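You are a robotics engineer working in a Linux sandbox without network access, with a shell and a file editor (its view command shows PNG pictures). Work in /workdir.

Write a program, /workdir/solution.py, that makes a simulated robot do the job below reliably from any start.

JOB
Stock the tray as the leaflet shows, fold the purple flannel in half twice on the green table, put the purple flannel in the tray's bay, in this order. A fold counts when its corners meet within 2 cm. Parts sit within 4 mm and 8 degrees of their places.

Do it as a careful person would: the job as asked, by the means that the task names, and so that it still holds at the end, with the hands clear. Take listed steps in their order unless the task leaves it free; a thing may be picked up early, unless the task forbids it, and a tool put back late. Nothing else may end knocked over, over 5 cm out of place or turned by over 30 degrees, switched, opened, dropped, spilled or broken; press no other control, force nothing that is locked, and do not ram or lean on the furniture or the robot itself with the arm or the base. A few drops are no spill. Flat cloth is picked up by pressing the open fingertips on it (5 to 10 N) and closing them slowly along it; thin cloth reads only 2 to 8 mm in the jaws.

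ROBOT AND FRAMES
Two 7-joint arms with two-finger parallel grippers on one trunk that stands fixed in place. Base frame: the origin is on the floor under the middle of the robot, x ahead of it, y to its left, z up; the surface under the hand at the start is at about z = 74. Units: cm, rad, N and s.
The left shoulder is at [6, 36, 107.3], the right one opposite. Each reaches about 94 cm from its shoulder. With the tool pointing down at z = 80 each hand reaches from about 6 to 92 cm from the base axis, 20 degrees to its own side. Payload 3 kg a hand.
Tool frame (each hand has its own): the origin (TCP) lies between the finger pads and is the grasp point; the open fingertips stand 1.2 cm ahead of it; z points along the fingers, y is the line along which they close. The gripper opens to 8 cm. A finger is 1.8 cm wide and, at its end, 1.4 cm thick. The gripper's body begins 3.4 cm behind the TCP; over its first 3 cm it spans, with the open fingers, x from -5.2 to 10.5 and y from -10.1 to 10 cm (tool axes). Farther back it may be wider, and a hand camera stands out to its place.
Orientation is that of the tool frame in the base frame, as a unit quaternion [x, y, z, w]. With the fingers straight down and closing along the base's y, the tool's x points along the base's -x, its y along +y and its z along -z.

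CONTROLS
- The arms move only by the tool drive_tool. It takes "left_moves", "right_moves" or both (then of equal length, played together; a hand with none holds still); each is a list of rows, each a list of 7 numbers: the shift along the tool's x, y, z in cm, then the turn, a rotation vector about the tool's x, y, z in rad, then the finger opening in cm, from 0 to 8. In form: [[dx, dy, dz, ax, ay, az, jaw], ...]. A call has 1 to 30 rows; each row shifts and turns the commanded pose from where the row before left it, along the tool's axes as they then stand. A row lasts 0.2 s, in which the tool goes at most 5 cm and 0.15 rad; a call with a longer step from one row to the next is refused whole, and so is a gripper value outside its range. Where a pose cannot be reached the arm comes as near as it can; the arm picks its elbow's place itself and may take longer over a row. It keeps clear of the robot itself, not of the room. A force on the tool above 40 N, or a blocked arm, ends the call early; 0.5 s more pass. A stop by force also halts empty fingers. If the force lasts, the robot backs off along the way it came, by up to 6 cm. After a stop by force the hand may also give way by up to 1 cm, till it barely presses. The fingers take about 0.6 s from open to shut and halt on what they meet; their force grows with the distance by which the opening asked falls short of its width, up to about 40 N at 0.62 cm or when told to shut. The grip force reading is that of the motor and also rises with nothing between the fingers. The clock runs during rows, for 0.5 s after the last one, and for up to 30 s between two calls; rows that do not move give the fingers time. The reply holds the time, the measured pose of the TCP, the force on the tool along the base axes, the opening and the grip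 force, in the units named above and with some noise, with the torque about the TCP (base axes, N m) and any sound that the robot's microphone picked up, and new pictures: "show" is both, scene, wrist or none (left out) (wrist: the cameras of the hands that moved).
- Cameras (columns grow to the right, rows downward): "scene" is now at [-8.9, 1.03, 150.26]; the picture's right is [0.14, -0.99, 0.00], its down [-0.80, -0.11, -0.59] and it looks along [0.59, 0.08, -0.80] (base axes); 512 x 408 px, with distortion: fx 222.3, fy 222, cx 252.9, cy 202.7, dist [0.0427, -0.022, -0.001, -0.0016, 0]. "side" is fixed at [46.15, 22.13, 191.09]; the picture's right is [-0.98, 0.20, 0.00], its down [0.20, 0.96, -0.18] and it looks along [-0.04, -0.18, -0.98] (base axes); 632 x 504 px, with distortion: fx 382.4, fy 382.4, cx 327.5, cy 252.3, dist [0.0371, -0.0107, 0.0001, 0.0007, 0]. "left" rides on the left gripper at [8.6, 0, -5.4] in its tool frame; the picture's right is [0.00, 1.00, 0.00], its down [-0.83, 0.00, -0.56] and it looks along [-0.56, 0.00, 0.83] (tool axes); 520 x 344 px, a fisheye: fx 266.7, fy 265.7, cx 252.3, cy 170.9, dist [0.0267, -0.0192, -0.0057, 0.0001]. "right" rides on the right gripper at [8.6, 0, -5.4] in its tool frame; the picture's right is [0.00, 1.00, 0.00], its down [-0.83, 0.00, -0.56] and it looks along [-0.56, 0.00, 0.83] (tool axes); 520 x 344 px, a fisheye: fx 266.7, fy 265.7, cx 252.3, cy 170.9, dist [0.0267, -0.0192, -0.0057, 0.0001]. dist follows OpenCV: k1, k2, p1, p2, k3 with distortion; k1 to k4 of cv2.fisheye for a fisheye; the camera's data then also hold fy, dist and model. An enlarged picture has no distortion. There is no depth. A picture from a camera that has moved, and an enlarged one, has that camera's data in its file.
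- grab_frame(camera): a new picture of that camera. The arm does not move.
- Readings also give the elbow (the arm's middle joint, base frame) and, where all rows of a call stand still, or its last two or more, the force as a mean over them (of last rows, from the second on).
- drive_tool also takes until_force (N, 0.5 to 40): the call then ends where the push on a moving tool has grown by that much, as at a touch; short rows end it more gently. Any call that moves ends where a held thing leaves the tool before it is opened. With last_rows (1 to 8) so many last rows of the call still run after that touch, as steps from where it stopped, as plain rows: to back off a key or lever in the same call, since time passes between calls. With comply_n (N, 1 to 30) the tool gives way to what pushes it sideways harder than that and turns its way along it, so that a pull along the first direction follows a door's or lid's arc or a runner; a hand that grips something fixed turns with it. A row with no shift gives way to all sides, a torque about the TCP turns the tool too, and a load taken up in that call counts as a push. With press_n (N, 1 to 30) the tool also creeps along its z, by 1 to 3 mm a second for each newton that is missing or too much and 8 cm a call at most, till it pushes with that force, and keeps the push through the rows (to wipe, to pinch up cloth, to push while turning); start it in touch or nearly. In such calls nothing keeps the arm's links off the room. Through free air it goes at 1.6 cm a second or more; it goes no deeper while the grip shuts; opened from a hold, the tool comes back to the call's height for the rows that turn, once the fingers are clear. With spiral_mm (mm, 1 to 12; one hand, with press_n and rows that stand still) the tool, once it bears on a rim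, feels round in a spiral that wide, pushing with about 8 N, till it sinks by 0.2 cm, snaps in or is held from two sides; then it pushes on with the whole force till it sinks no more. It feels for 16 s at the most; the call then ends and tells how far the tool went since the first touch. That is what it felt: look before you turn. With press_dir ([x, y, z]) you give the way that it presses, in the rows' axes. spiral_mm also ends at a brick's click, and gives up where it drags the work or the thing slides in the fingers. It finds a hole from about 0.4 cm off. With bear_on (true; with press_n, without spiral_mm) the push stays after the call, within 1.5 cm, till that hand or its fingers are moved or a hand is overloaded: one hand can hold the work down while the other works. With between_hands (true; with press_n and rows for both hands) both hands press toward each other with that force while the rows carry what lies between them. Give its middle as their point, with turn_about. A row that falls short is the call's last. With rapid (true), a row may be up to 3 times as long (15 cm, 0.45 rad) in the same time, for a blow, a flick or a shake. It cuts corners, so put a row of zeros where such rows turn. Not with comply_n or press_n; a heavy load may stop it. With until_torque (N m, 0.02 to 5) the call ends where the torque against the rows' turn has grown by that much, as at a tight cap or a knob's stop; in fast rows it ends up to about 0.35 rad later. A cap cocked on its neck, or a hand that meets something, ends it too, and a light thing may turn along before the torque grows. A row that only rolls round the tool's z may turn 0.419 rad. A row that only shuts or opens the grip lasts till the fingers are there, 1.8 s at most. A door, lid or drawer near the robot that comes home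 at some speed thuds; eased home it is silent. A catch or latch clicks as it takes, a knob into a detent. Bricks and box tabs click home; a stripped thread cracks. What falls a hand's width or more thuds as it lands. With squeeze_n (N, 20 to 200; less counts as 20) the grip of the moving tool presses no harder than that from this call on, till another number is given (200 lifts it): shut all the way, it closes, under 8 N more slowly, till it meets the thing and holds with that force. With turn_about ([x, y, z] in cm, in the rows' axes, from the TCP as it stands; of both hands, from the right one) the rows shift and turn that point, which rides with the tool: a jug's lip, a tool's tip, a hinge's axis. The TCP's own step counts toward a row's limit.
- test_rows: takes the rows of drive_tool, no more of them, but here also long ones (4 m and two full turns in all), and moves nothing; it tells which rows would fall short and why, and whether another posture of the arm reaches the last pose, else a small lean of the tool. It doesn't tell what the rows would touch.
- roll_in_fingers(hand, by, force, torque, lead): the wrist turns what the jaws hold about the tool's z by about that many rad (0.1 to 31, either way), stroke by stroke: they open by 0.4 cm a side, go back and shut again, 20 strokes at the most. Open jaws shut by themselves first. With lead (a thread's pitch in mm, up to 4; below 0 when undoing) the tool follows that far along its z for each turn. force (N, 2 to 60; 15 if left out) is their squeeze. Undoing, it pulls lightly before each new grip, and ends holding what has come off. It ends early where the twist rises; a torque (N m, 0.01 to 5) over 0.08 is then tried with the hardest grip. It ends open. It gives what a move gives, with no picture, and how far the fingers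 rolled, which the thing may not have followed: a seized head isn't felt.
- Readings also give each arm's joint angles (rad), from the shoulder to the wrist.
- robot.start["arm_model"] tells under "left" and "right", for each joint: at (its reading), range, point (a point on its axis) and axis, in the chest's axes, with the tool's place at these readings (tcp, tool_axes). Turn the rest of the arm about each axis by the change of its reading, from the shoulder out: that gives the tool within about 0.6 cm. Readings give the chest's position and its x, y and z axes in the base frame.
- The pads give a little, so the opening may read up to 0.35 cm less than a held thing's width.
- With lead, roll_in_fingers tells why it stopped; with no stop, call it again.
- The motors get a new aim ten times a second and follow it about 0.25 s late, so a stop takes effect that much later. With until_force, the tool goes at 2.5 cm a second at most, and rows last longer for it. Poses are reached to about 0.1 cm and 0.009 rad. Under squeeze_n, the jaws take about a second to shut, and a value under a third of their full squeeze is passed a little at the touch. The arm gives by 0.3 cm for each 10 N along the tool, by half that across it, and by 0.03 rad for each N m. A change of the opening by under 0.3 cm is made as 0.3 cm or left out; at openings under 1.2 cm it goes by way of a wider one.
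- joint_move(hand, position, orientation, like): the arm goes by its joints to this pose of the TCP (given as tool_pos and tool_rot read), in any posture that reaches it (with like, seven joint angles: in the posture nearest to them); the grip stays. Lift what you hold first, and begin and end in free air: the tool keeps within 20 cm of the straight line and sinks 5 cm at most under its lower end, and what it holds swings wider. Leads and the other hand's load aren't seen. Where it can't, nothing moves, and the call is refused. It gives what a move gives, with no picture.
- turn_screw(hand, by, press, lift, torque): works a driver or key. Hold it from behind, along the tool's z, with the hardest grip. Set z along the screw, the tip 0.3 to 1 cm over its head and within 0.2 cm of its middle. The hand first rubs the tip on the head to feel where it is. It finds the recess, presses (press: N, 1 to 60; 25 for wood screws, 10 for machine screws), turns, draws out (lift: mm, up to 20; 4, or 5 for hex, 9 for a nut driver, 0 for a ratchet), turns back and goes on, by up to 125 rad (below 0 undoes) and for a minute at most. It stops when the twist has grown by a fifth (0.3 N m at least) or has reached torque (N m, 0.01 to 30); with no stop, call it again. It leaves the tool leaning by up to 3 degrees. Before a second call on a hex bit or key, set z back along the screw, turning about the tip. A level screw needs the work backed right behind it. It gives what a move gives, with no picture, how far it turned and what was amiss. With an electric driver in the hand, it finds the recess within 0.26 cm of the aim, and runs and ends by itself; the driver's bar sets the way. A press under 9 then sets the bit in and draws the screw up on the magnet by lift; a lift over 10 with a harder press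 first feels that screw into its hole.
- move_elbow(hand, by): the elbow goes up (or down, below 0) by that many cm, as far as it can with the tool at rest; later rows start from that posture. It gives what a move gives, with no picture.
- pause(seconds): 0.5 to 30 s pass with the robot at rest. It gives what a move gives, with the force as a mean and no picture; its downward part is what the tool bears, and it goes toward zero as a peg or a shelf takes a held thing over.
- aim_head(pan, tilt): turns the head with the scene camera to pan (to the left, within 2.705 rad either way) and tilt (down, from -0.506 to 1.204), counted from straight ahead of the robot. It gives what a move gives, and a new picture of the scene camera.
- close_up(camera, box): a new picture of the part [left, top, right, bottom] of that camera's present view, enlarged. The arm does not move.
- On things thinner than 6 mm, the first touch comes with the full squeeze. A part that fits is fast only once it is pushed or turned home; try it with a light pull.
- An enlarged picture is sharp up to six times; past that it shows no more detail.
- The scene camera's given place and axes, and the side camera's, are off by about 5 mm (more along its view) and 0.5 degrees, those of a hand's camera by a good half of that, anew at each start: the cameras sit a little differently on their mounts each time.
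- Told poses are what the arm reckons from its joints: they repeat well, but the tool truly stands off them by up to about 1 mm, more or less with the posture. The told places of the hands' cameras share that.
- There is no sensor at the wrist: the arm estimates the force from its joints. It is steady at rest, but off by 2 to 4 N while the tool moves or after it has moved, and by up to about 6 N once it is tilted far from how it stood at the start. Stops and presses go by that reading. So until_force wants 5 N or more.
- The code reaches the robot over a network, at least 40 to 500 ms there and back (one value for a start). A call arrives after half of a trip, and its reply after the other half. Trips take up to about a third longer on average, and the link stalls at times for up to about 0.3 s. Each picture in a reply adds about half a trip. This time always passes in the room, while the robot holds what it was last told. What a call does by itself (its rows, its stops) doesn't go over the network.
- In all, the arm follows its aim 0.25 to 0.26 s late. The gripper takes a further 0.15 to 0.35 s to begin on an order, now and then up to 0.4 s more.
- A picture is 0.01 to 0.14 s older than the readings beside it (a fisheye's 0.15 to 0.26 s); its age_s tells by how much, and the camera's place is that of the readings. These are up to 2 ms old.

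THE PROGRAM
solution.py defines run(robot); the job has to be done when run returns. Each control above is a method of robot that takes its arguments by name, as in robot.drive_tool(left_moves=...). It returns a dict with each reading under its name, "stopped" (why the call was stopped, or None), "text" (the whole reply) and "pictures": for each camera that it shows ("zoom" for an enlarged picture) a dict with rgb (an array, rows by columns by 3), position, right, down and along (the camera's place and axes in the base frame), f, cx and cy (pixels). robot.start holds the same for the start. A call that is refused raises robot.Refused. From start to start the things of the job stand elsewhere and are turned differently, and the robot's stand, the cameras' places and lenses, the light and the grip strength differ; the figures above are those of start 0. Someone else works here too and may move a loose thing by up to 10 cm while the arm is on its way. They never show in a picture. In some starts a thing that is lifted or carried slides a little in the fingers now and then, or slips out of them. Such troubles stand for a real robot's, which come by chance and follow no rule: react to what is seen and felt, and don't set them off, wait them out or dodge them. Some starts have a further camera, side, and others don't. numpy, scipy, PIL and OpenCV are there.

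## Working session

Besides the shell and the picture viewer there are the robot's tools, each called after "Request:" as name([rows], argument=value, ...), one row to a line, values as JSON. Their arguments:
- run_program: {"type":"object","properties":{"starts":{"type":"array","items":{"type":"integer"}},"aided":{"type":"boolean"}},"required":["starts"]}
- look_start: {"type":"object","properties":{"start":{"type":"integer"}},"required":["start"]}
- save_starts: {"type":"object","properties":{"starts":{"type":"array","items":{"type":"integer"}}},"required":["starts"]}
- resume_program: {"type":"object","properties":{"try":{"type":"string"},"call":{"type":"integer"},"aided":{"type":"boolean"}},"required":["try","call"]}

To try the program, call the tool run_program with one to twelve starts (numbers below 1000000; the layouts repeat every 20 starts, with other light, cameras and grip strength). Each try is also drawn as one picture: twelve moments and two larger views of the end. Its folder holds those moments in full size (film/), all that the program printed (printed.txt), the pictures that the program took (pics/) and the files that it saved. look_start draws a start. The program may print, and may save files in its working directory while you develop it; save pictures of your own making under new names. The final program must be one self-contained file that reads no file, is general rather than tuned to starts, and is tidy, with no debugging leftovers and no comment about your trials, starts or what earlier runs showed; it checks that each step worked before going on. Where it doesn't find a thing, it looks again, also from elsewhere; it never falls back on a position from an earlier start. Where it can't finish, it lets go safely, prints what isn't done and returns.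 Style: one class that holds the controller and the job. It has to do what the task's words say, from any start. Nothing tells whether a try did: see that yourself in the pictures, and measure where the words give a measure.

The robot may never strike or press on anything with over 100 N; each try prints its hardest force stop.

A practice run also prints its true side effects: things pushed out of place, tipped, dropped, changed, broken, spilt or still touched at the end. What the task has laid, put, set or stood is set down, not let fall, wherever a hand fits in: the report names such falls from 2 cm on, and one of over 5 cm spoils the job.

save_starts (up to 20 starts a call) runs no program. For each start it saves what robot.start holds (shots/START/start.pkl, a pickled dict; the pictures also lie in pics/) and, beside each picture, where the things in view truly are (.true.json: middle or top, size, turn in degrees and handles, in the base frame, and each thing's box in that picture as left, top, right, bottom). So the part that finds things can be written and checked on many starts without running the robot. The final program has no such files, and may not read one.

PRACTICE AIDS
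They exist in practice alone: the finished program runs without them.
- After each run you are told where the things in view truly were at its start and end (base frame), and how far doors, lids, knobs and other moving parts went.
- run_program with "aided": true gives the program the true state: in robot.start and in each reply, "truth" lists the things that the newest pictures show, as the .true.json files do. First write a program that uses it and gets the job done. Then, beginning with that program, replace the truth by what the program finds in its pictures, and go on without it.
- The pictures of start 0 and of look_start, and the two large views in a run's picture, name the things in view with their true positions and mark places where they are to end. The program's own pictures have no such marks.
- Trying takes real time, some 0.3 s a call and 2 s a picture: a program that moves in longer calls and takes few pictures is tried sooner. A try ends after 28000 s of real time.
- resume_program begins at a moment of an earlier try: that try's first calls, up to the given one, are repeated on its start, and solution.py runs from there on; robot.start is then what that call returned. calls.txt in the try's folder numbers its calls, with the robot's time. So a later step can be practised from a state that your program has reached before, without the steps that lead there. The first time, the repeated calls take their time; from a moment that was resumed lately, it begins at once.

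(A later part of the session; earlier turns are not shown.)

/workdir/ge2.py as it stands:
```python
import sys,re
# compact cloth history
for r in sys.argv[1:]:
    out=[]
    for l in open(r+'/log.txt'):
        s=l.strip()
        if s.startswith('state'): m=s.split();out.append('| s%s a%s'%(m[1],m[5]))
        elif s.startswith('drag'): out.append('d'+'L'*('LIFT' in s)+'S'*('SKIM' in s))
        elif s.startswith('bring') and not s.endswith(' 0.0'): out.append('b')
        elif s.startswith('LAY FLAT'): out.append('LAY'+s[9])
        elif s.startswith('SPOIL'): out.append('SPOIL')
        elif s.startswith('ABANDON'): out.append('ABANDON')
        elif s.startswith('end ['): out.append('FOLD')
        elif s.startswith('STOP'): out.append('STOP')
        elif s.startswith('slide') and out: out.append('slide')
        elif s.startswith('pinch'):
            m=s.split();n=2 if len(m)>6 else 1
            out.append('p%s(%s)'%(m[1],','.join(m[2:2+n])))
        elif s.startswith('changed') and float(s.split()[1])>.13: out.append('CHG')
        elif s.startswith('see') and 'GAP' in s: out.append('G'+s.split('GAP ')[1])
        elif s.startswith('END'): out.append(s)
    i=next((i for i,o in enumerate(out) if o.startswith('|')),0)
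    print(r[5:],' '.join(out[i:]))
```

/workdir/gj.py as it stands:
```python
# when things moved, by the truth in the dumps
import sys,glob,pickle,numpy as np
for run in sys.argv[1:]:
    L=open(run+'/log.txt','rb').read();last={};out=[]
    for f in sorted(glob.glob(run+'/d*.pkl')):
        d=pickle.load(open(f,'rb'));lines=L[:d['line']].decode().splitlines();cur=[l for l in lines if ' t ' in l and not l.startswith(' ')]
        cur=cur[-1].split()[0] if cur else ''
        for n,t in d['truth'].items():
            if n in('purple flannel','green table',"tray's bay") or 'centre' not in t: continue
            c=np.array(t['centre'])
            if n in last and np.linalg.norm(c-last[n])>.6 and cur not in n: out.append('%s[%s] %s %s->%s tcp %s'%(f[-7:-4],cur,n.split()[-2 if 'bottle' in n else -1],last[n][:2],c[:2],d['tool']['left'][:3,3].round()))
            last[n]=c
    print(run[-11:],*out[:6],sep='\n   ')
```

View /workdir/v/a.png

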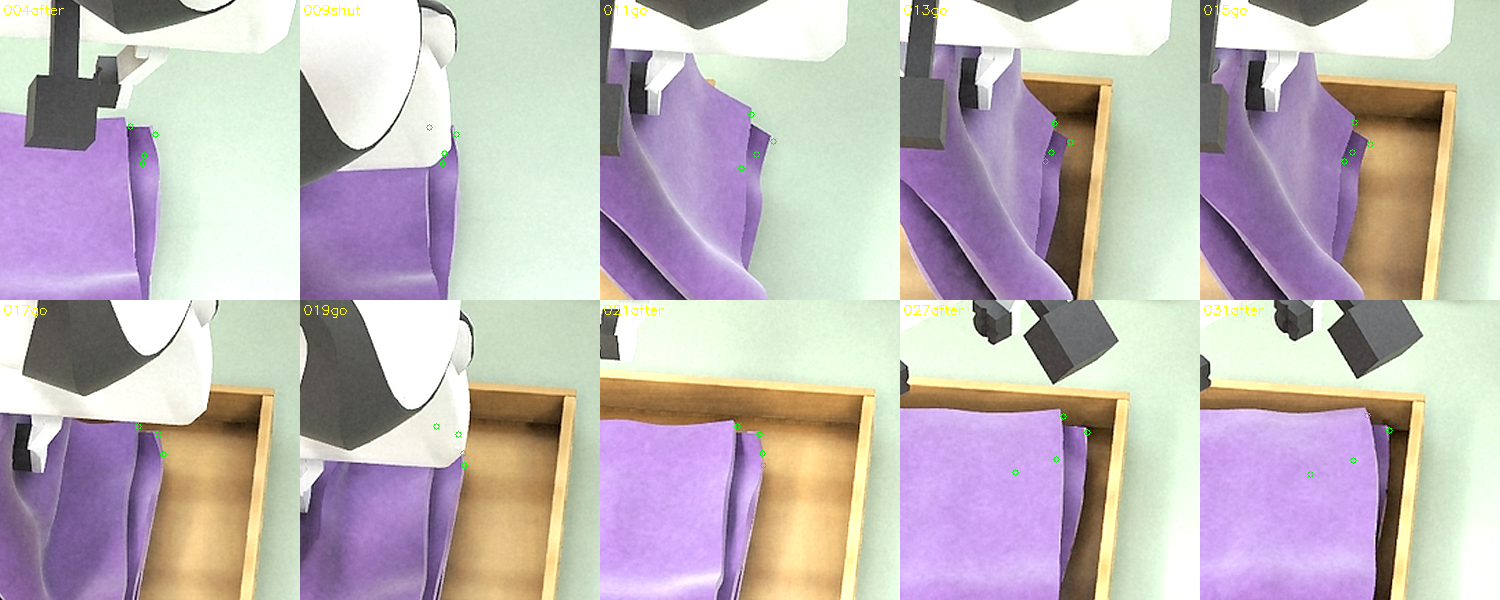

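```bash
cd /workdir; cp -r src src_bak5; cat ed.py
python3 gj.py runs/035_start92 | head -20; grep -n "STOP\|drag \|state\|SHORT\|pinch " runs/035_start92/log.txt | cut -c1-140 | sed -n 12,60p
```

```text
def sub(f,a,b):
    f='/workdir/src/'+f;s=open(f).read();assert s.count(a)==1,(f,a[:60],s.count(a));open(f,'w').write(s.replace(a,b))
035_start92
   086[state] green [68.4 32.1]->[68.3 27.8] tcp [61. 50. 96.]
   086[state] pink [63.2 32.1]->[63.  27.8] tcp [61. 50. 96.]
   086[state] black [57.8 32.2]->[57.6 27.8] tcp [61. 50. 96.]
   086[state] yellow [52.4 32.1]->[52.1 27.8] tcp [61. 50. 96.]
   086[state] tumbler [65.6 25.1]->[65.4 20.9] tcp [61. 50. 96.]
   086[state] dish [55.6 25.2]->[55.4 20.9] tcp [61. 50. 96.]
186:state 1 t 491.2 area 464 [15.25 31.12] fill 0.98 [-11.82 -36.41]
191:    pinch 2 1.2 5.4 z1.68
198:state 2 t 519.7 area 240 [15.51 16.1 ] fill 0.96 [-11.55 -21.31]
204:    pinch 4 1.27 7.3 z2.33
206:state 2 t 556.9 area 289 [16.35 23.21] fill 0.76 [ 0.   -5.21]
212:state 0 t 576.7 area 290 [16.56 22.73] fill 0.77 [ 0.39 -4.54]
217:    pinch 1 1.07 0.8 z3.10
218:  drag [60.44 -4.38] flaw 4.0 to [ 55.5 -77. ] turn -4 LIFT SKIM 1.8
220:state 0 t 609.1 area 441 [18.13 38.32] fill 0.63 [ -6.73 -82.25]
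226:    pinch 1 0.75 10.4 z1.74
227:  drag [ 70.38 -50.11] flaw 2.1 to [ 61.   -14.97] turn 107  
229:state 0 t 634.9 area 434 [18.67 35.74] fill 0.65 [ 10.83 -44.73]
234:    pinch 1 0.47 8.3 z1.53
235:  drag [ 57.78 -37.89] flaw 0.9 to [ 49.5 -77. ] turn 44  
237:state 0 t 659.8 area 898 [30.44 30.34] fill 0.97 [-18.03 -80.44]
243:    pinch 1 0.47 7.3 z1.52
244:  drag [ 55.36 -38.67] flaw 0.8 to [61.   -8.97] turn -1  
246:state 0 t 684.4 area 898 [30.44 30.43] fill 0.97 [ -6.48 -48.47]
254:    pinch 1 0.52 0.44 8.9 7.4 z1.51 z1.52
264:state 1 t 740.7 area 464 [15.42 31.5 ] fill 0.96 [-11.69 -35.56]
269:    pinch 2 0.83 5.8 z1.73
274:state 2 t 765.0 area 236 [15.52 15.71] fill 0.97 [-11.59 -20.22]
280:    pinch 4 1.2 5.3 z2.23
282:state 2 t 804.5 area 242 [15.68 19.59] fill 0.79 [ 0.   -0.97]
289:state 0 t 822.1 area 241 [15.81 19.54] fill 0.78 [ 0.  -1.2]
295:    pinch 1 1.07 2.2 z3.16
296:  drag [59.64 -4.59] flaw 2.1 to [ 55.5 -53. ] turn 9 LIFT SKIM 1.8
299:state 0 t 854.0 area 263 [16.19 19.55] fill 0.83 [0.   2.08]
306:state 0 t 864.3 area 265 [16.57 19.41] fill 0.82 [0.57 0.52]
312:  SHORT [0.73 0.81] [array([55.11,  9.66, 75.95])]
314:    pinch 1 0.73 13.3 z2.70
315:  drag [54.02  8.38] flaw 4.0 to [ 49.5 -40. ] turn 42  
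319:state 0 t 900.4 area 360 [18.45 24.66] fill 0.79 [ -9.26 -41.81]
326:    pinch 1 0.65 14.1 z1.70
327:  drag [ 55.7  -45.07] flaw 2.4 to [ 55.5 -77. ] turn -37  
330:state 0 t 926.1 area 367 [18.43 25.37] fill 0.78 [ -8.1  -77.72]
337:    pinch 1 0.44 6.7 z1.53
338:  drag [ 58.42 -54.83] flaw 0.8 to [ 55.5 -14. ] turn -15  
341:state 0 t 952.5 area 361 [18.41 24.94] fill 0.79 [ -9.11 -34.57]
348:    pinch 1 0.47 -2.0 z2.20
349:  drag [ 42.46 -33.54] flaw 2.5 to [ 55.5 -77. ] turn 47 LIFT SKIM 0.8
352:state 0 t 984.6 area 458 [19.97 36.17] fill 0.63 [ -9.94 -77.31]
359:    pinch 1 0.42 7.8 z1.52
360:  drag [ 53.37 -39.86] flaw 1.3 to [ 55.5 -14. ] turn -11  
363:state 0 t 1010.2 area 465 [19.55 36.6 ] fill 0.65 [ -8.76 -48.84]
370:    pinch 1 0.73 20.7 z1.72
371:  drag [ 42.24 -23.46] flaw 2.1 to [ 49.5 -77. ] turn 28  
374:state 0 t 1041.9 area 494 [33.74 21.55] fill 0.68 [-12.32 -79.78]
381:    pinch 1 0.47 4.1 z1.54
```

```bash
cd /workdir; python3 ge2.py runs/035_start94 | head -70 | cut -c1-260; python3 cv.py 'see' 6 50 runs/035_start94
```

```text
035_start94 | s0 a321 p1(0.67) d | s0 a360 p1(0.7) d | s0 a258 p1(0.65) dLS | s0 a239 p1(0.32) dLS | s0 a215 p1(0.61) d | s0 a188 p1(0.54) d | s0 a230 p1(0.0) | s0 a230 p1(0.0) | s0 a231 p1(0.63) d | s0 a228 p1(0.61) d | s0 a234 p1(0.58) dLS | s0 a203 p1(0.25)
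```

View /workdir/v/a.png

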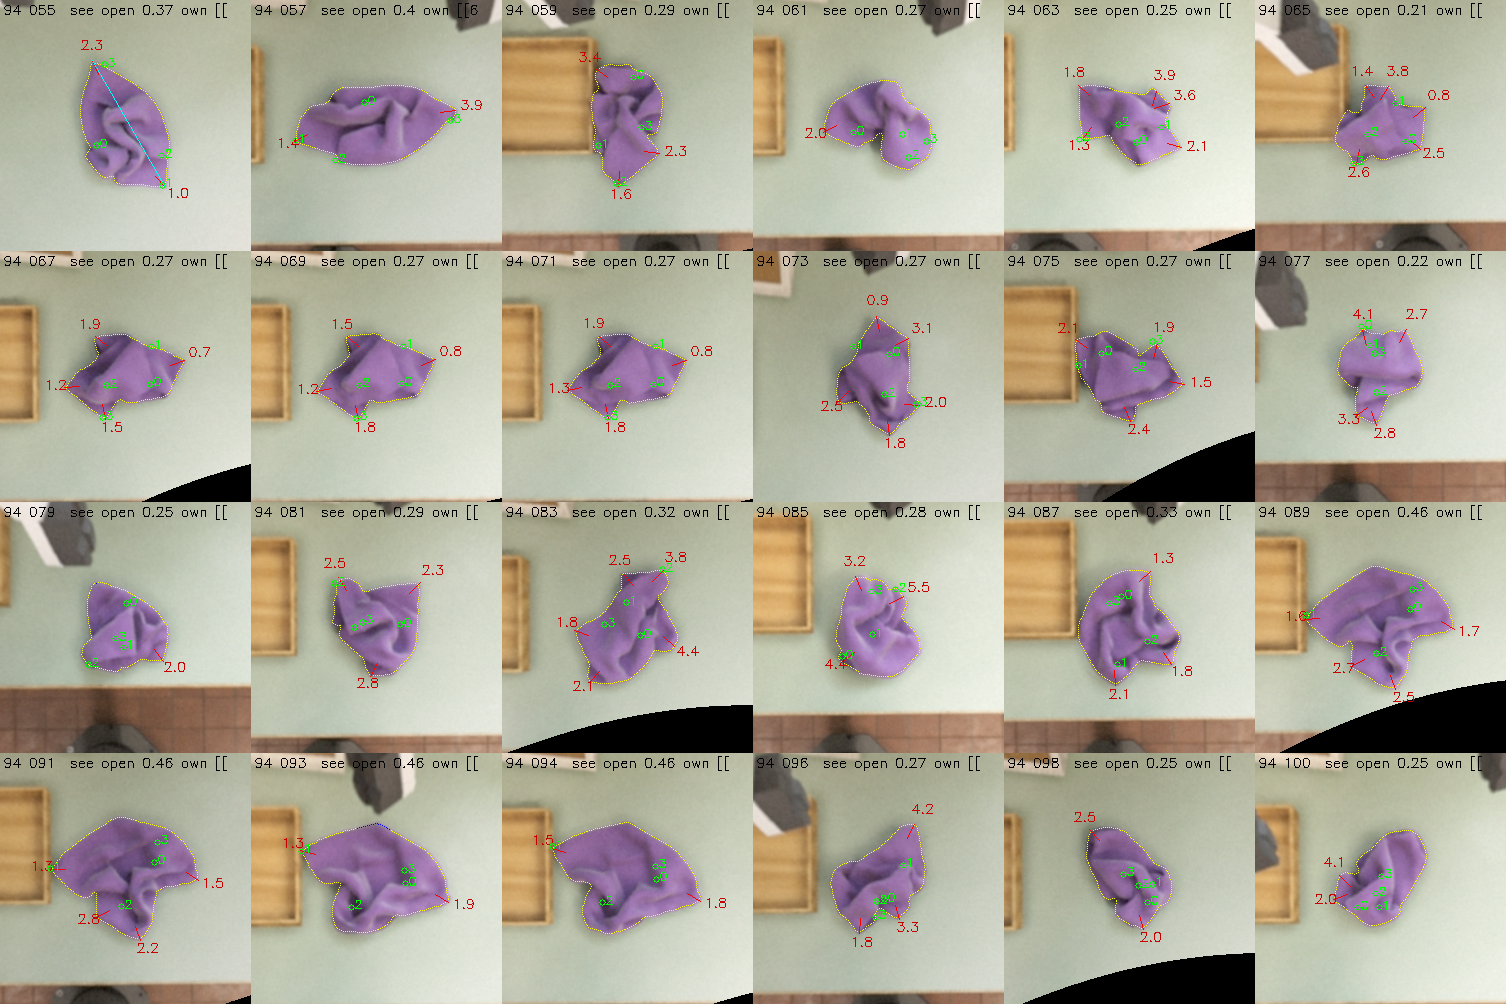

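```bash
cd /workdir; ls; wc -l src/*; cat src/b_plan.py; cat src/d_cloth.py
```

```text
base.py
build.py
cam.py
cv.py
dv.py
e1.py
e10.py
e11.py
e12.py
e2.py
e3.py
e4.py
e5.py
e6.py
e7.py
e8.py
e9.py
ed.py
fitlib.py
g1.py
g2.py
g3.py
g4.py
g5.py
ga.py
gb.py
gc.py
gd.py
ge.py
ge2.py
gf.py
gg.py
gh.py
gi.py
gj.py
gk.py
gl.py
gs.py
ik.py
lab.pkl
lab_bands.pkl
lab_cases.pkl
m.py
m_car.py
m_cloth.py
m_cre.py
m_exp.py
m_lay.py
m_str.py
m_top.py
m_wal.py
mk.py
mont.py
p1.py
p2.py
p3.py
p4.py
p5.py
p6.py
p7.py
p8.py
p9.py
pics
runs
shots
solution.py
src
src_bak1
src_bak2
src_bak3
src_bak4
src_bak5
start0
summ.py
t1.py
t10.py
t11.py
t12.py
t13.py
t14.py
t15.py
t16.py
t17.py
t18.py
t19.py
t2.py
t20.py
t21.py
t22.py
t23.py
t24.py
t25.py
t26.py
t27.py
t28.py
t29.py
t3.py
t30.py
t31.py
t32.py
t33.py
t34.py
t4.py
t5.py
t6.py
t7.py
t8.py
t9.py
tt.py
v
   113 src/a2_cloth.py
   580 src/a_vision.py
    98 src/b_plan.py
   708 src/c_job.py
   385 src/d_cloth.py
    36 src/e_main.py
    43 src/z_debug.py
  1963 total


# ---------------------------------------------------------------- the robot's reach and grasps

SHOULDERS = {'left': np.array([6, 36, 107.3]), 'right': np.array([6, -36, 107.3])}
MID_ROLL = {'left': -45, 'right': 45}
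PARKED = {'left': hand_pose((35, 65, 112), 0), 'right': hand_pose((35, -65, 112), 0)}
WAITING = hand_pose((61, 50, 96), -30)
OVER_PARTS = TABLE + 10
UPRIGHT = 8
TRIES = 9
ROUNDS = 100
SOAP_LEAN = 9.5
HOVER = pose((0, 0, -7.5))
NUDGES = ((0, 0), (-0.13, 0), (0.13, 0), (0, 0), (0, 0.13), (0, -0.13), (-0.26, 0), (0.26, 0), (0, 0),
          (-0.15, 0.2), (-0.15, -0.2), (0.15, 0.2), (0.15, -0.2))


def wrist_roll(hand, X):
    """The hand's yaw, counted from the direction of the arm, within the last joint's range."""
    return wrap(yaw_and_lean(X)[0] - heading(X[:3, 3] - SHOULDERS[hand]), MID_ROLL[hand])


def reach_margin(hand, X):
    """How far the pose, and the way up from it, lie within the arm's reach; below zero if they don't."""
    arm = X[:3, 3] - 20.7 * X[:3, 2] - SHOULDERS[hand]
    wrist = arm - 8.8 * unit(np.cross(X[:3, 2], np.cross(UP, arm)))
    return min(norm((*wrist[:2], max(wrist[2], 0))) - 22, 70.3 - norm(wrist),
               (150 - abs(wrist_roll(hand, X) - MID_ROLL[hand])) / 5)


def corners_of(boxes):
    return np.vstack([apply(X, list(itertools.product(*zip(low, high)))) for X, low, high in boxes])


def route(hand, start, end, height):
    """Poses from start to end: up to the height, round the shoulder with the wrist in its range, and down."""
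    shoulder = SHOULDERS[hand][:2]
    ends = [np.array([norm(X[:2, 3] - shoulder), heading(X[:2, 3] - shoulder), max(X[2, 3], height),
                      wrist_roll(hand, X), *yaw_and_lean(X)[1]]) for X in (start, end)]
    count = int(max(apart(start, end)[0] / 4.2, abs(ends[1][1] + ends[1][3] - ends[0][1] - ends[0][3]) / 8)) + 2
    return [hand_pose(at(shoulder + radius * bearing(azimuth), z), azimuth + roll, lean)
            for radius, azimuth, z, roll, *lean in np.linspace(*ends, count)] + [end]


def grasp_family(point, yaws, width, opening, pitches, final=None):
    """Grasps as poses of the tool in the part's frame. Only those with the final pitch take the part to its place."""
    return [SimpleNamespace(width=width, opening=opening, pitch=pitch, final=pitch == final,
                            pose=hand_pose(point, yaw, pitch * bearing(yaw)) @ pose((0, 0, -0.4 * (abs(pitch) > 60))))
            for yaw in yaws for pitch in pitches]


def hand_at(X, grasp):
    """The hand's pose for a grasp of the part at X. The jaws stay level and right a leaning part as they shut."""
    Y = X @ grasp.pose
    return Y @ pose(turn=(-np.degrees(np.arctan(Y[2, 1] / (Y[2, 2] - 1e-9))), 0, 0))


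PITCHES = (0, -22, 22, 35, -68, -78, -90, 90)
GRASPS = {
    **dict.fromkeys(BOTTLES, grasp_family((0, 0, 5.3), range(0, 360, 10), 2.62, 4.2, PITCHES, 0)
                    + [grasp for z in (1.3, 3.3, 5.3)
                       for grasp in grasp_family((0, 0, z), range(0, 360, 10), 2.62, 3.2, (-68, -90, 90, 115, -115, 65))]),
    'tumbler': grasp_family((0, 0, 6.5), range(0, 360, 15), 5.2, 7.0, PITCHES, 0),
    'dish': ([grasp for x in (-3.57, 3.57) for z, pitch, final in ((2.15, 0, 0), (2.42, -24, -24), (2.3, 22, None))
              for grasp in grasp_family((x, 0, z), (90, -90), 0.25, 2.2, (pitch,), final)]
             + grasp_family((0, 0, 1.8), (0, 180), 4.95, 6.6, PITCHES[:4])),
    'soap': (grasp_family((0, 0, 2.9), (0, 180), 3.52, 5.2, (0,), 0)
             + grasp_family((0, 0, 1.8), (0, 180), 3.52, 5.2, PITCHES[:4])
             + grasp_family((0, 0, 1.8), (90, -90), 5.52, 7.2, PITCHES[:4])
             + grasp_family((0, 0, 1.2), (90, -90), 5.52, 7.2, (-68, -78, 55))),
}

# By the number of layers: how far in from the rim the inner finger lands, the opening, the roll and the TCP's height.
PINCHES = {1: (4.0, 4.5, 0, TABLE + 1.35), 2: (4.0, 4.7, 7, TABLE + 1.55), 4: (5.5, 6.3, 12, TABLE + 2.02)}
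SPAN = 25.0


def pinch_pose(tip, inward, yaw, layers):
    """The pose in which the open fingers straddle the flannel's rim; they close along inward, looking about yaw."""
    bite, opening, roll, z = PINCHES[layers]
    return hand_pose(at(tip + (bite - opening / 2) * inward, z), wrap(heading(inward) + 90, yaw, 180), roll * inward)


def within_reach(hand, place, yaw, lean=(0, 0)):
    """The hand's pose there, leaning from or toward the shoulder as far as its reach needs."""
    outward = unit(np.array(place[:2]) - SHOULDERS[hand][:2])
    poses = [hand_pose(place, yaw, lean + extra * outward) for extra in sorted(range(-24, 29, 4), key=abs)]
    return max(poses, key=lambda X: min(reach_margin(hand, X), 1.5))


def side_by_side(poses):
    """Whether both arms get to their poses with ease, without one passing over the other hand or the chest."""
    ways = {hand: X[:2, 3] - SHOULDERS[hand][:2] for hand, X in poses.items()}
    between = poses['left'][:2, 3] - poses['right'][:2, 3]
    return heading(ways['left']) > -61 and all(
        reach_margin(hand, poses[hand]) > 1.8 and (between @ bearing(heading(way) + 90) > 18 or side * between @ way < 0)
        for (hand, way), side in zip(sorted(ways.items()), (1, -1)))

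    # ------------------------------------------------------------ handling the flannel

    def see_flannel(self, hand):
        """The flannel's whole outline, seen from above by the hand; the head looks for it when it is lost."""
        for _ in range(5):
            if self.flannel is None:
                self.survey()
                outline = flannel_outline(self.scene)
                self.flannel = self.tray[:2, 3] + (0, -55) if outline is None else outline.middle
            view = self.look_down(hand, at(self.flannel, TABLE), 44 if self.folds else 53, above=5)
            outline = flannel_outline(view)
            cloth(self, view, 'see')  #DBG
            self.flannel = None if outline is None else outline.middle
            if outline is not None and outline.seen.mean() > 0.97:
                self.raise_elbow(hand)
                return outline
        raise LookupError('the flannel was not found')

    def holds_flannel(self, *hands):
        return all(self.gap(hand) > 0.12 for hand in hands)

    def stand_by(self):
        """Brings the left hand beside the tray, out of the right one's way, its arm stretched and its elbow up."""
        if apart(self.tool('left'), WAITING)[0] > 2:
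            self.travel('left', WAITING, 8)
        self.raise_elbow('left')

    def hover_over(self, hand, tip, inward, yaw, layers):
        """Brings the open hand over the place of a pinch; returns its view and the outline in it."""
        there = self.travel(hand, raised(pinch_pose(tip, inward, yaw, layers), 9), PINCHES[layers][1])
        view = self.look(hand)
        cloth(self, view, 'hover', centre=tip); log('    joints', hand, self.reading[hand + '_joint angles'])  #DBG
        return view, flannel_outline(view, TABLE + 0.3 * layers ** 0.5) if there else None

    def aim_at_corner(self, hand, corner, yaw):
        """A pinch of the corner as the hand sees it from close by, or None if it isn't there."""
        view, outline = self.hover_over(hand, corner.tip, corner.inward, yaw, 1)
        if outline is None:
            return None
        for near in sorted(outline_corners(outline), key=lambda near: near.flaw):
            if norm(near.tip - corner.tip) < 3 and near.inward @ corner.inward > 0.8:
                return SimpleNamespace(tip=near.tip, inward=near.inward, yaw=yaw, view=view)
        offsets = outline.points - corner.tip
        offset = offsets[(offsets @ corner.inward + 99 * (~outline.seen | (norm(offsets, axis=1) > 6))).argmin()]
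        if norm(offset) < 3.5 and abs(offset @ corner.inward) < 1.5:
            return SimpleNamespace(tip=corner.tip + offset, inward=corner.inward, yaw=yaw, view=view)
        return None

    def pinch(self, aims, layers, skim=0.0):
        """Presses the fingers on the flannel's rim and shuts them slowly, the inner one staying where it is.

        With skim they stay that much higher, so as to take only the uppermost layer.
        """
        opening = PINCHES[layers][1]
        poses = {hand: raised(pinch_pose(aim.tip, aim.inward, aim.yaw, layers), skim + FLOOR * self.over_tray(aim.tip))
                 for hand, aim in aims.items()}
        if not self.drive({hand: [(raised(X, 2), opening)] for hand, X in poses.items()}, step=3, rest=2):
            return False
        if any(flannel_moved(aim.view, self.look(hand), aim.tip) for hand, aim in aims.items()):
            return False
        self.drive({hand: [(X, opening)] for hand, X in poses.items()}, step=0.7)
        log('    press', *[self.reading[hand + '_ft_force'][2] for hand in aims], *['z%.2f' % (self.tool(hand)[2, 3] - TABLE) for hand in aims])  #DBG
        poses = {hand: self.tool(hand) if self.reading[hand + '_ft_force'][2] > 12 else X for hand, X in poses.items()}
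        self.drive({hand: [(pose(at(aims[hand].inward * (opening / 2 - 0.2) * part, 0)) @ X, opening * (1 - part))
                           for part in np.linspace(0, 1, 9)[1:]] for hand, X in poses.items()}, rest=3)
        log('    pinch', layers, *[self.gap(hand) for hand in aims], *[self.reading[hand + '_ft_force'][2] for hand in aims], *['z%.2f' % (self.tool(hand)[2, 3] - TABLE) for hand in aims])  #DBG
        if self.holds_flannel(*aims):
            return True
        self.release({hand: aim.inward for hand, aim in aims.items()}, opening)
        return False

    def release(self, inwards, opening, still=1.0, rise=0.0):
        """Cracks the jaws, opens them slowly with the inner finger about still so that the rim unrolls, and lifts."""
        crack = max(self.gap(hand) for hand in inwards) + 0.9
        self.drive({hand: [(self.tool(hand), crack)] * 3 for hand in inwards})
        paths = {}
        for hand, inward in inwards.items():
            steps = [(pose(at(-inward * still * (opening - crack) / 2, rise) * part) @ self.tool(hand),
                      crack + (opening - crack) * part) for part in np.minimum(np.arange(1, 9) / 6, 1)]
            paths[hand] = steps + [(raised(steps[-1][0], 9), opening)]
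        self.drive(paths, step=3)

    def drag_target(self, tip, inward):
        """A free place far out from a point of the rim, to which the right hand can draw it, and its worth."""
        lane = max(self.front + 21, 55)
        places = grid(lane + span(6, 3), np.arange(self.right + 8, self.tray_side() - 9)).reshape(-1, 2)
        worth = np.minimum(norm(places - tip, axis=1), 48) * (1.2 - unit(places - tip) @ inward)
        worth -= 100 * (norm(places - SHOULDERS['right'][:2], axis=1) > 76) + 0.8 * abs(places[:, 0] - lane)
        return places[worth.argmax()], worth.max()

    def tray_side(self):
        """The y of the tray's right side."""
        return apply(self.tray, TRAY_SKIN)[:, 1].min()

    def over_tray(self, xy):
        return bool((abs(apply(inv(self.tray), at(xy, 0))[:2]) < (11, 18)).all())

    def drag_path(self, corner, target):
        """The way of a dragged corner, which starts outward, and the turn of the flannel that trails behind it."""
        bend = np.clip(corner.tip - 9 * corner.inward, (self.front + 9, self.right + 6), (np.inf, self.tray_side() - 9))
        start, tail = corner.tip + 3 * corner.inward, corner.tip + 22 * corner.inward
        path = [(1 - t) ** 2 * start + 2 * t * (1 - t) * bend + t ** 2 * target for t in np.linspace(0, 1, 13)]
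        for point in path:
            tail = point + 19 * unit(tail - point)
        return path, wrap(heading(tail - target) - heading(corner.inward))

    def drag(self, corner, target, lift=False, skim=0.0):
        """Draws a corner along the table, which rolls out what is folded under. A lift lets layers fall apart."""
        path, shoulder = self.drag_path(corner, target)[0], SHOULDERS['right'][:2]
        turn = wrap(heading(path[-2] - target) - heading(corner.inward))
        swing = turn - heading(target - shoulder) + heading(corner.tip - shoulder)
        yaw = heading(corner.tip - shoulder) + MID_ROLL['right'] - np.clip(swing, -90, 90) / 2
        aim = self.aim_at_corner('right', corner, yaw)
        self.dragged = corner
        if aim is None or not self.pinch({'right': aim}, 1, skim):
            return
        start, turn = self.tool('right'), turn - swing + np.clip(swing, -90, 90)
        poses = [within_reach('right', at(point, TABLE + (3 if i < 12 else 2.4)),
                              yaw_and_lean(start)[0] + turn * min(i / 8, 1))
                 for i, point in enumerate([start[:2, 3]] + path[1:])]
        if lift or corner.tip[1] > self.tray_side():
            poses[:9] = map(raised, poses[:1] * 2 + poses[2:9], (8, 36, 33, 28, 23, 18, 13, 8, 4))
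        log('  drag', corner.tip, 'flaw %.1f' % corner.flaw, 'to', target, 'turn %.0f' % turn, 'LIFT' * bool(lift), 'SKIM %.1f' % skim if skim else '')  #DBG
        self.move('right', poses, step=2.5)
        inward = self.tool('right')[:2, 1] * np.sign(start[:2, 1] @ aim.inward)
        self.dragged = SimpleNamespace(tip=self.tool('right')[:2, 3] - 3.5 * inward, inward=inward)
        self.flannel = self.tool('right')[:2, 3] + 15 * unit(path[-2] - target)
        self.release({'right': inward}, 4.5)

    def can_drag(self, corner):
        return self.strain('right', pinch_pose(corner.tip, corner.inward, 45, 1), 4.5, self.obstacles(), 0.5) < np.inf

    def edge_pinches(self, edge, obstacles):
        """For each hand its end of the edge and its yaw there, or None if the two hands don't get at the ends."""
        ends = dict(zip(('right', 'left'), sorted(edge, key=lambda corner: corner.tip[1])))
        across = heading(ends['right'].tip - ends['left'].tip)
        yaws = {'left': across, 'right': across + 180}
        poses = {hand: pinch_pose(end.tip, end.inward, yaws[hand], 1) for hand, end in ends.items()}
        if side_by_side(poses) and all(end.tip[0] > self.front + 1.5 and self.strain(
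                hand, poses[hand], 4.5, obstacles, 0.6) < np.inf for hand, end in ends.items()):
< truncated lines 360-375 >
...f.front + 9, 37), max(self.front + 26, 63), 2.5),
                       self.tray_side() - np.arange(8, 18, 3)).reshape(-1, 2)
        for rank, edge in enumerate(edges):
            for corner, target in itertools.product(filter(self.can_drag, edge), targets):
                turn, merit = self.drag_path(corner, target)[1], -0.5 * (corner is edge[1]) - 0.2 * rank
                for error in (-12, 0, 12):
                    X = standing(target, turn + error, 0) @ standing(-corner.tip - 2.6 * corner.inward, 0, 0)
                    moved = [SimpleNamespace(tip=X[:2, :2] @ end.tip + X[:2, 3], inward=X[:2, :2] @ end.inward)
                             for end in edge]
                    x, y, _ = apply(X, at(outline.points, 0)).T
                    merit += (x.min() > self.front - 6 and y.max() < self.tray_side() - 2
                              and self.edge_pinches(moved, obstacles) is not None)
                merit -= (abs(turn) / 200 + 3 * (unit(target - corner.tip) @ corner.inward > 0.45)
                          + max(20 - norm(target - corner.tip), 0) / 10)
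                best = max(best, (merit, (corner, target)), key=lambda option: option[0])
        log('  bring merit %.1f' % best[0])  #DBG
        return best[1]

    def spread_step(self, outline):
        """Folds the flannel if it lies flat, lays it out by an edge if it lies mostly open, and else drags it."""
        corners = outline_corners(outline)
        edges = flannel_edges(outline, corners) if outline.area > 0.45 * SIDE ** 2 else []
        flat = len(edges) == 4 and outline.area > 0.935 * SIDE ** 2
        self.idle = self.idle + 1 if outline.area < self.area + 45 else 0
        smooth, self.laid, self.area = flat or self.laid and outline.area > 0.7 * SIDE ** 2, False, outline.area
        for edge in sorted(edges, key=lambda edge: smooth and edge[0].inward[0] + edge[1].inward[0] < 0):
            pinches = self.edge_pinches(edge, self.obstacles())
            if pinches and (self.idle % 4 < 3 or self.brought):
                self.brought = False
                doubled = outline.area < 0.58 * SIDE ** 2 and len(edges) > 1
                return self.take_edge(pinches, 0.85 * doubled) and self.lay_out(smooth)

        def promise(corner):
            again = norm(corner.tip - self.dragged.tip) < 4
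            same_way = abs(corner.inward @ self.dragged.inward) * (self.idle > 0 and not flat)
            sides = sum(end is corner for edge in edges for end in edge)
            return (self.drag_target(corner.tip, corner.inward)[1] / 25 - corner.flaw - 3 * again - 4 * same_way
                    + 2.2 * sides + self.random.random() * (1 + self.idle / 2))

        self.stand_by()
        bringing = None if self.brought or self.idle % 4 == 3 else self.bringing_drag(outline, edges)
        self.brought = bringing is not None
        if self.brought:
            return self.drag(*bringing)
        lift = self.idle % 4 > (1 if outline.area < 0.55 * SIDE ** 2 else 2) and outline.area < 0.7 * SIDE ** 2
        skim = self.random.choice((0.85, 0.85 if outline.area > 0.33 * SIDE ** 2 else 1.8))
        skim *= lift and (self.idle % 4 == 2 or outline.area < 0.58 * SIDE ** 2)
        ranked = sorted(corners + outline_flanks(outline), key=promise, reverse=True)
        for corner in filter(self.can_drag, list(self.random.permutation(corners)) * bool(skim) + ranked):
            return self.drag(corner, self.drag_target(corner.tip, corner.inward)[0], lift, skim)

    def carry_edge(self, stages, **options):
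        """Moves both hands through stages (middle, yaw of the fold, span, turn of the jaws toward the diagonals)."""
        paths = {hand: [(within_reach(hand, middle + at(side * width / 2 * bearing(yaw + 90), 0),
                                      yaw - side * (90 + turn)), 0.0) for middle, yaw, width, turn in stages]
                 for hand, side in (('left', 1), ('right', -1))}
        return self.drive(paths, **options) and self.holds_flannel('left', 'right')

    def lay_out(self, fold):
        """Lifts the flannel by the two held corners, lays it flat away from the robot and, if asked, folds it back."""
        near, y = max(self.front + 5, 37), self.tray_side() - 5 - SIDE / 2
        left, right = self.tool('left')[:3, 3], self.tool('right')[:3, 3]
        middle, yaw, width = (left + right) / 2, heading(left - right) - 90, norm(left - right)
        turn = wrap(yaw - 90 - yaw_and_lean(self.tool('left'))[0])
        fold = bool(fold and turn > 0)
        top = at(np.maximum((middle[:2] + self.flannel) / 2, (near + 3, -np.inf)), TABLE + 32)
        hang = np.array([near - 6.5, y, TABLE + 32])
        rising = [(middle + 6 * UP, yaw, width, turn)]
        rising += [(middle + 6 * UP + (top - middle - 6 * UP) * t, yaw * (1 - t / 2), SPAN, turn * (1 - t))
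                   for t in (0.25, 0.5, 0.75, 1)]
        rising += [(top + (hang - top) * t, yaw * (1 - t) / 2, SPAN, 0) for t in (0.5, 1)]
        obstacles = self.obstacles()
        laying = [(np.array([near + x, y, TABLE + z]), 0, SPAN, 0)
                  for x, z in ((-6.5, 29.7), (-0.5, 27), (3.5, 24.5), (13.5, 15),
                               (19, 10), (22, 7.3), (24.5, 5), (27.5, 3.5))
                  if x < 15 or self.strain('left', within_reach('left', (near + x, y + SPAN / 2, TABLE + z), -90),
                                           0, obstacles, 1) < np.inf]
        arc = [(np.array([near + x, y, TABLE + z]), 0, SPAN, turn) for x, z, turn in
               ((24.5, 7, 0), (20, 9, 10), (15, 8.5, 30), (10, 7, 45)) if near + x < laying[-1][0][0]]
        self.flannel = np.array([near + 12, y])
        if not (self.carry_edge(rising, step=2.5, rest=8) and self.carry_edge(laying + arc * fold, step=1.8, rest=2)):
            return self.abandon('left', 'right')
        tips = fold and self.lying_corners({'left': (near, y + SIDE / 2), 'right': (near, y - SIDE / 2)})
        if not tips:
            log('  LAY FLAT', fold)  #DBG
            self.laid = self.carry_edge(arc[::-1] * fold + [laying[-1][:3] + (-45,)], step=1.8, rest=2) and not fold
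            return self.release({'left': bearing(-135), 'right': bearing(135)}, 4.5)
        self.finish_fold(tips)

    def finish_fold(self, tips):
        """Lays the two held corners on the two that lie at tips."""
        for back, height in ((2, 2.2), (0, 0)):
            across = unit(tips['left'] - tips['right'])
            along = across[::-1] * (1, -1)
            end = at((tips['left'] + tips['right']) / 2 + (2.2 + back) * along + 0.3 * across, TABLE + 2.8 + height)
            if not self.carry_edge([(end, heading(along), SPAN + 0.7, 45)], step=1.5, rest=2):
                return self.abandon('left', 'right')
            for hand, side in (('left', 1), ('right', -1)) if back else ():
                view = self.look(hand)
                tip = fit_corner(flannel_outline(view), tips[hand], (along, -side * across), (5, 5))
                log('    servo', hand, None if tip is None else tip - tips[hand]); cloth(self, view, 'servo', centre=tips[hand], marks=[] if tip is None else [tip])  #DBG
                tips[hand] = tips[hand] if tip is None else tip
        log('    end', end, tips)  #DBG
        self.release({'left': unit(along - across), 'right': unit(along + across)}, 5)
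        self.folds, self.fold_yaw, self.flannel = 1, heading(along), end[:2] + 4.5 * along

    def lying_corners(self, expected):
        """The two corners that lie on the table, if each hand sees its own flat and they are a side apart."""
        tips = {}
        for hand, place in expected.items():
            view = self.look(hand)
            cloth(self, view, 'lying', centre=np.array(place))  #DBG
            outline = flannel_outline(view)
            corners = [corner for corner in (outline_corners(outline) if outline else [])
                       if corner.flaw < 2.8 and norm(corner.tip - place) < 7 and corner.inward[0] > 0.3]
            if not corners:
                return None
            tips[hand] = min(corners, key=lambda corner: corner.flaw).tip
        return tips if abs(norm(tips['left'] - tips['right']) - SIDE) < 1.6 else None

    def abandon(self, *hands):
        """Lays what the hands still hold on the table, drawing it out as it sinks, and lets go."""
        log('  ABANDON', [self.gap(hand) for hand in hands])  #DBG
        holding = [hand for hand in hands if self.holds_flannel(hand)]
        for hand in set(hands) - set(holding):
            self.park(hand)
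        if holding:
            middle = np.mean([self.tool(hand)[:3, 3] for hand in holding], axis=0)
            end = np.array([self.front + 22, self.tray_side() - (22 if len(holding) > 1 else 8), TABLE + 3])
            if holding == ['right']:
                end[1] = self.right + 20
            self.drive({hand: [(within_reach(hand, self.tool(hand)[:3, 3] + end - middle,
                                             yaw_and_lean(self.tool(hand))[0]), 0.0)] for hand in holding}, step=2)
            self.release({hand: np.zeros(2) for hand in holding}, 4.5)
        self.folds, self.flannel = 0, None

    def second_fold(self, box):
        """Takes the right end of the folded flannel by its middle and lays it on the left end."""
        along, across = box.axes
        first, last = (box.middle - box.size[0] / 2 * along + side * box.size[1] / 2 * across for side in (-1, 1))
        yaw = heading(along)
        view, outline = self.hover_over('right', first + SIDE / 4 * along, across, yaw, 2)
        first = outline and fit_corner(outline, first, (along, across), (12, 6))
        if first is None:
            return
        aim = SimpleNamespace(tip=first + SIDE / 4 * along, inward=across, yaw=yaw, view=view)
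        if not self.pinch({'right': aim}, 2):
            return
        start = self.tool('right')[:2, 3]
        end = last + (SIDE / 4 - 0.15) * along - 3.75 * across
        poses = [hand_pose(at(start + (end - start) * (1 - np.cos(np.pi * t)) / 2,
                              TABLE + 2.3 + 1.5 * t + 7 * np.sin(np.pi * t)), yaw, (7 - 26 * t) * across)
                 for t in np.linspace(0, 1, 13)[1:]]
        if self.move('right', poses[:-1], step=2, rest=2):
            view = self.look('right')
            found = fit_corner(flannel_outline(view, TABLE + 0.4), last, (along, -across), (8, 5))
            log('    servo', None if found is None else found - last); cloth(self, view, 'servo2', centre=last, marks=[] if found is None else [found])  #DBG
            shift = np.zeros(2) if found is None else found - last
            if self.move('right', [pose(at(shift, 0)) @ poses[-1]], step=1.5, rest=2):
                self.folds, self.flannel = 2, box.middle + SIDE / 4 * across
                log('    end', self.tool('right')[:3, 3], 'first', first, 'last', last + shift)  #DBG
        self.release({'right': -across}, 6, rise=1.0)

    def put_in_bay(self, box):
        """Takes the packet by its open side, near its four corners, and lays it in the middle of the bay."""
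        along, across = box.axes
        yaw, corner = heading(along), box.middle - box.size[0] / 2 * along + box.size[1] / 2 * across
        self.park('right')
        self.sight_tray(self.look_down('left', self.tray[:3, 3], 32))
        view, outline = self.hover_over('left', corner + 3.5 * along, -across, yaw, 4)
        corner = outline and fit_corner(outline, corner, (along, -across), (12, 12))
        if corner is None:
            return
        if not self.pinch({'left': SimpleNamespace(tip=corner + 3.5 * along, inward=-across, view=view, yaw=yaw)}, 4):
            return
        if self.gap('left') < 1.05 and not self.thin_pinch:
            self.thin_pinch = True
            return self.release({'left': -across}, 6.5, still=0.7, rise=1.2)
        start, packet = self.tool('left'), standing(corner, heading(along))
        bay = self.tray @ standing(np.add(BAY, (-8.2, 8.2)), 0, FLOOR)
        held, yaw = apply(inv(packet), start[:3, 3])[:2], yaw_and_lean(inv(packet) @ start)[0]

        def over(frame, part, z, lean):
            """The hand's pose that part of the way from the pinch to the packet's far corner."""
            return within_reach('left', apply(frame, at(held + part * ((13, -15.5) - held), z)),
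                                heading(frame[:, 0]) + yaw, lean * frame[:2, 1])

        lifting = [raised(start, 2), over(packet, 0.35, 7.8, 0), over(packet, 0.8, 19, 0), over(bay, 0.9, 19, 0)]
        laying = [over(bay, *stage) for stage in ((0.9, 14.5, 0), (0.6, 10.3, 0), (0.25, 6, 5.6), (0, 3.2, 8))]
        if self.move('left', lifting, step=2, rest=4) and self.holds_flannel('left'):
            self.move('left', laying, step=1.5, rest=2)
            self.fold_yaw, self.flannel = heading(bay[:, 0]), apply(self.tray, at(BAY, 0))[:2]
            return self.release({'left': -bay[:2, 1]}, 6.5, still=0.7, rise=1.8)
        self.abandon('left')
        self.folds = 2

    def beyond_bay(self, outline):
        """How far the outline stands out over the bay's floor along the tray's two axes, with its sign."""
        inside = apply(inv(self.tray), at(outline.points, 0))[:, :2] - BAY
        return np.maximum(inside.max(0) - 9.8, 0) + np.minimum(inside.min(0) + 9.8, 0)

    def fold_and_store(self):
        """Looks at the flannel and takes the next step that its state calls for, until it lies folded in the bay."""
        self.survey()
        self.front, self.right = find_table(self.scene)
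        self.spoil = SPOIL[int(self.scene.rgb.sum()) % len(SPOIL)]  #DBG
        self.calibrate_hand('right', (-3, -9, DECK), ((55, 22, 0), (20, 24, 0), (90, 32, 0), (60, 36, -12)))
        for _ in range(ROUNDS):
            hand = 'left' if self.folds == 2 and apart(self.tool('right'), PARKED['right'])[0] < 2 else 'right'
            if hand == 'right':
                self.stand_by()
            outline = self.see_flannel(hand)
            box, beyond = flannel_box(outline, self.fold_yaw), self.beyond_bay(outline)
            log('state', self.folds, 't', self.reading['t'], 'area %.0f' % outline.area, box.size, 'fill %.2f' % box.fill, beyond)  #DBG
            if self.folds and (abs(box.size - (SIDE / 2 + 0.7, SIDE / self.folds + 0.7)).max() > 2 or box.fill < 0.88):
                self.folds, self.idle = 0, 1
            if self.folds and self.folds == self.spoil: log('SPOIL', self.folds); self.folds, self.idle, self.spoil = 0, 1, 0  #DBG
            if self.folds == 0:
                self.spread_step(outline)
            elif self.folds == 1:
                self.second_fold(box)
            elif norm(beyond) > 5:
                self.put_in_bay(box)
            elif norm(beyond) > 0:
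                self.slide(hand_pose(at(box.middle, TABLE + 5.5), -90, (0, 10)),
                           -self.tray[:2, :2] @ (beyond + np.sign(beyond)))
            else:
                return True
        return False
```

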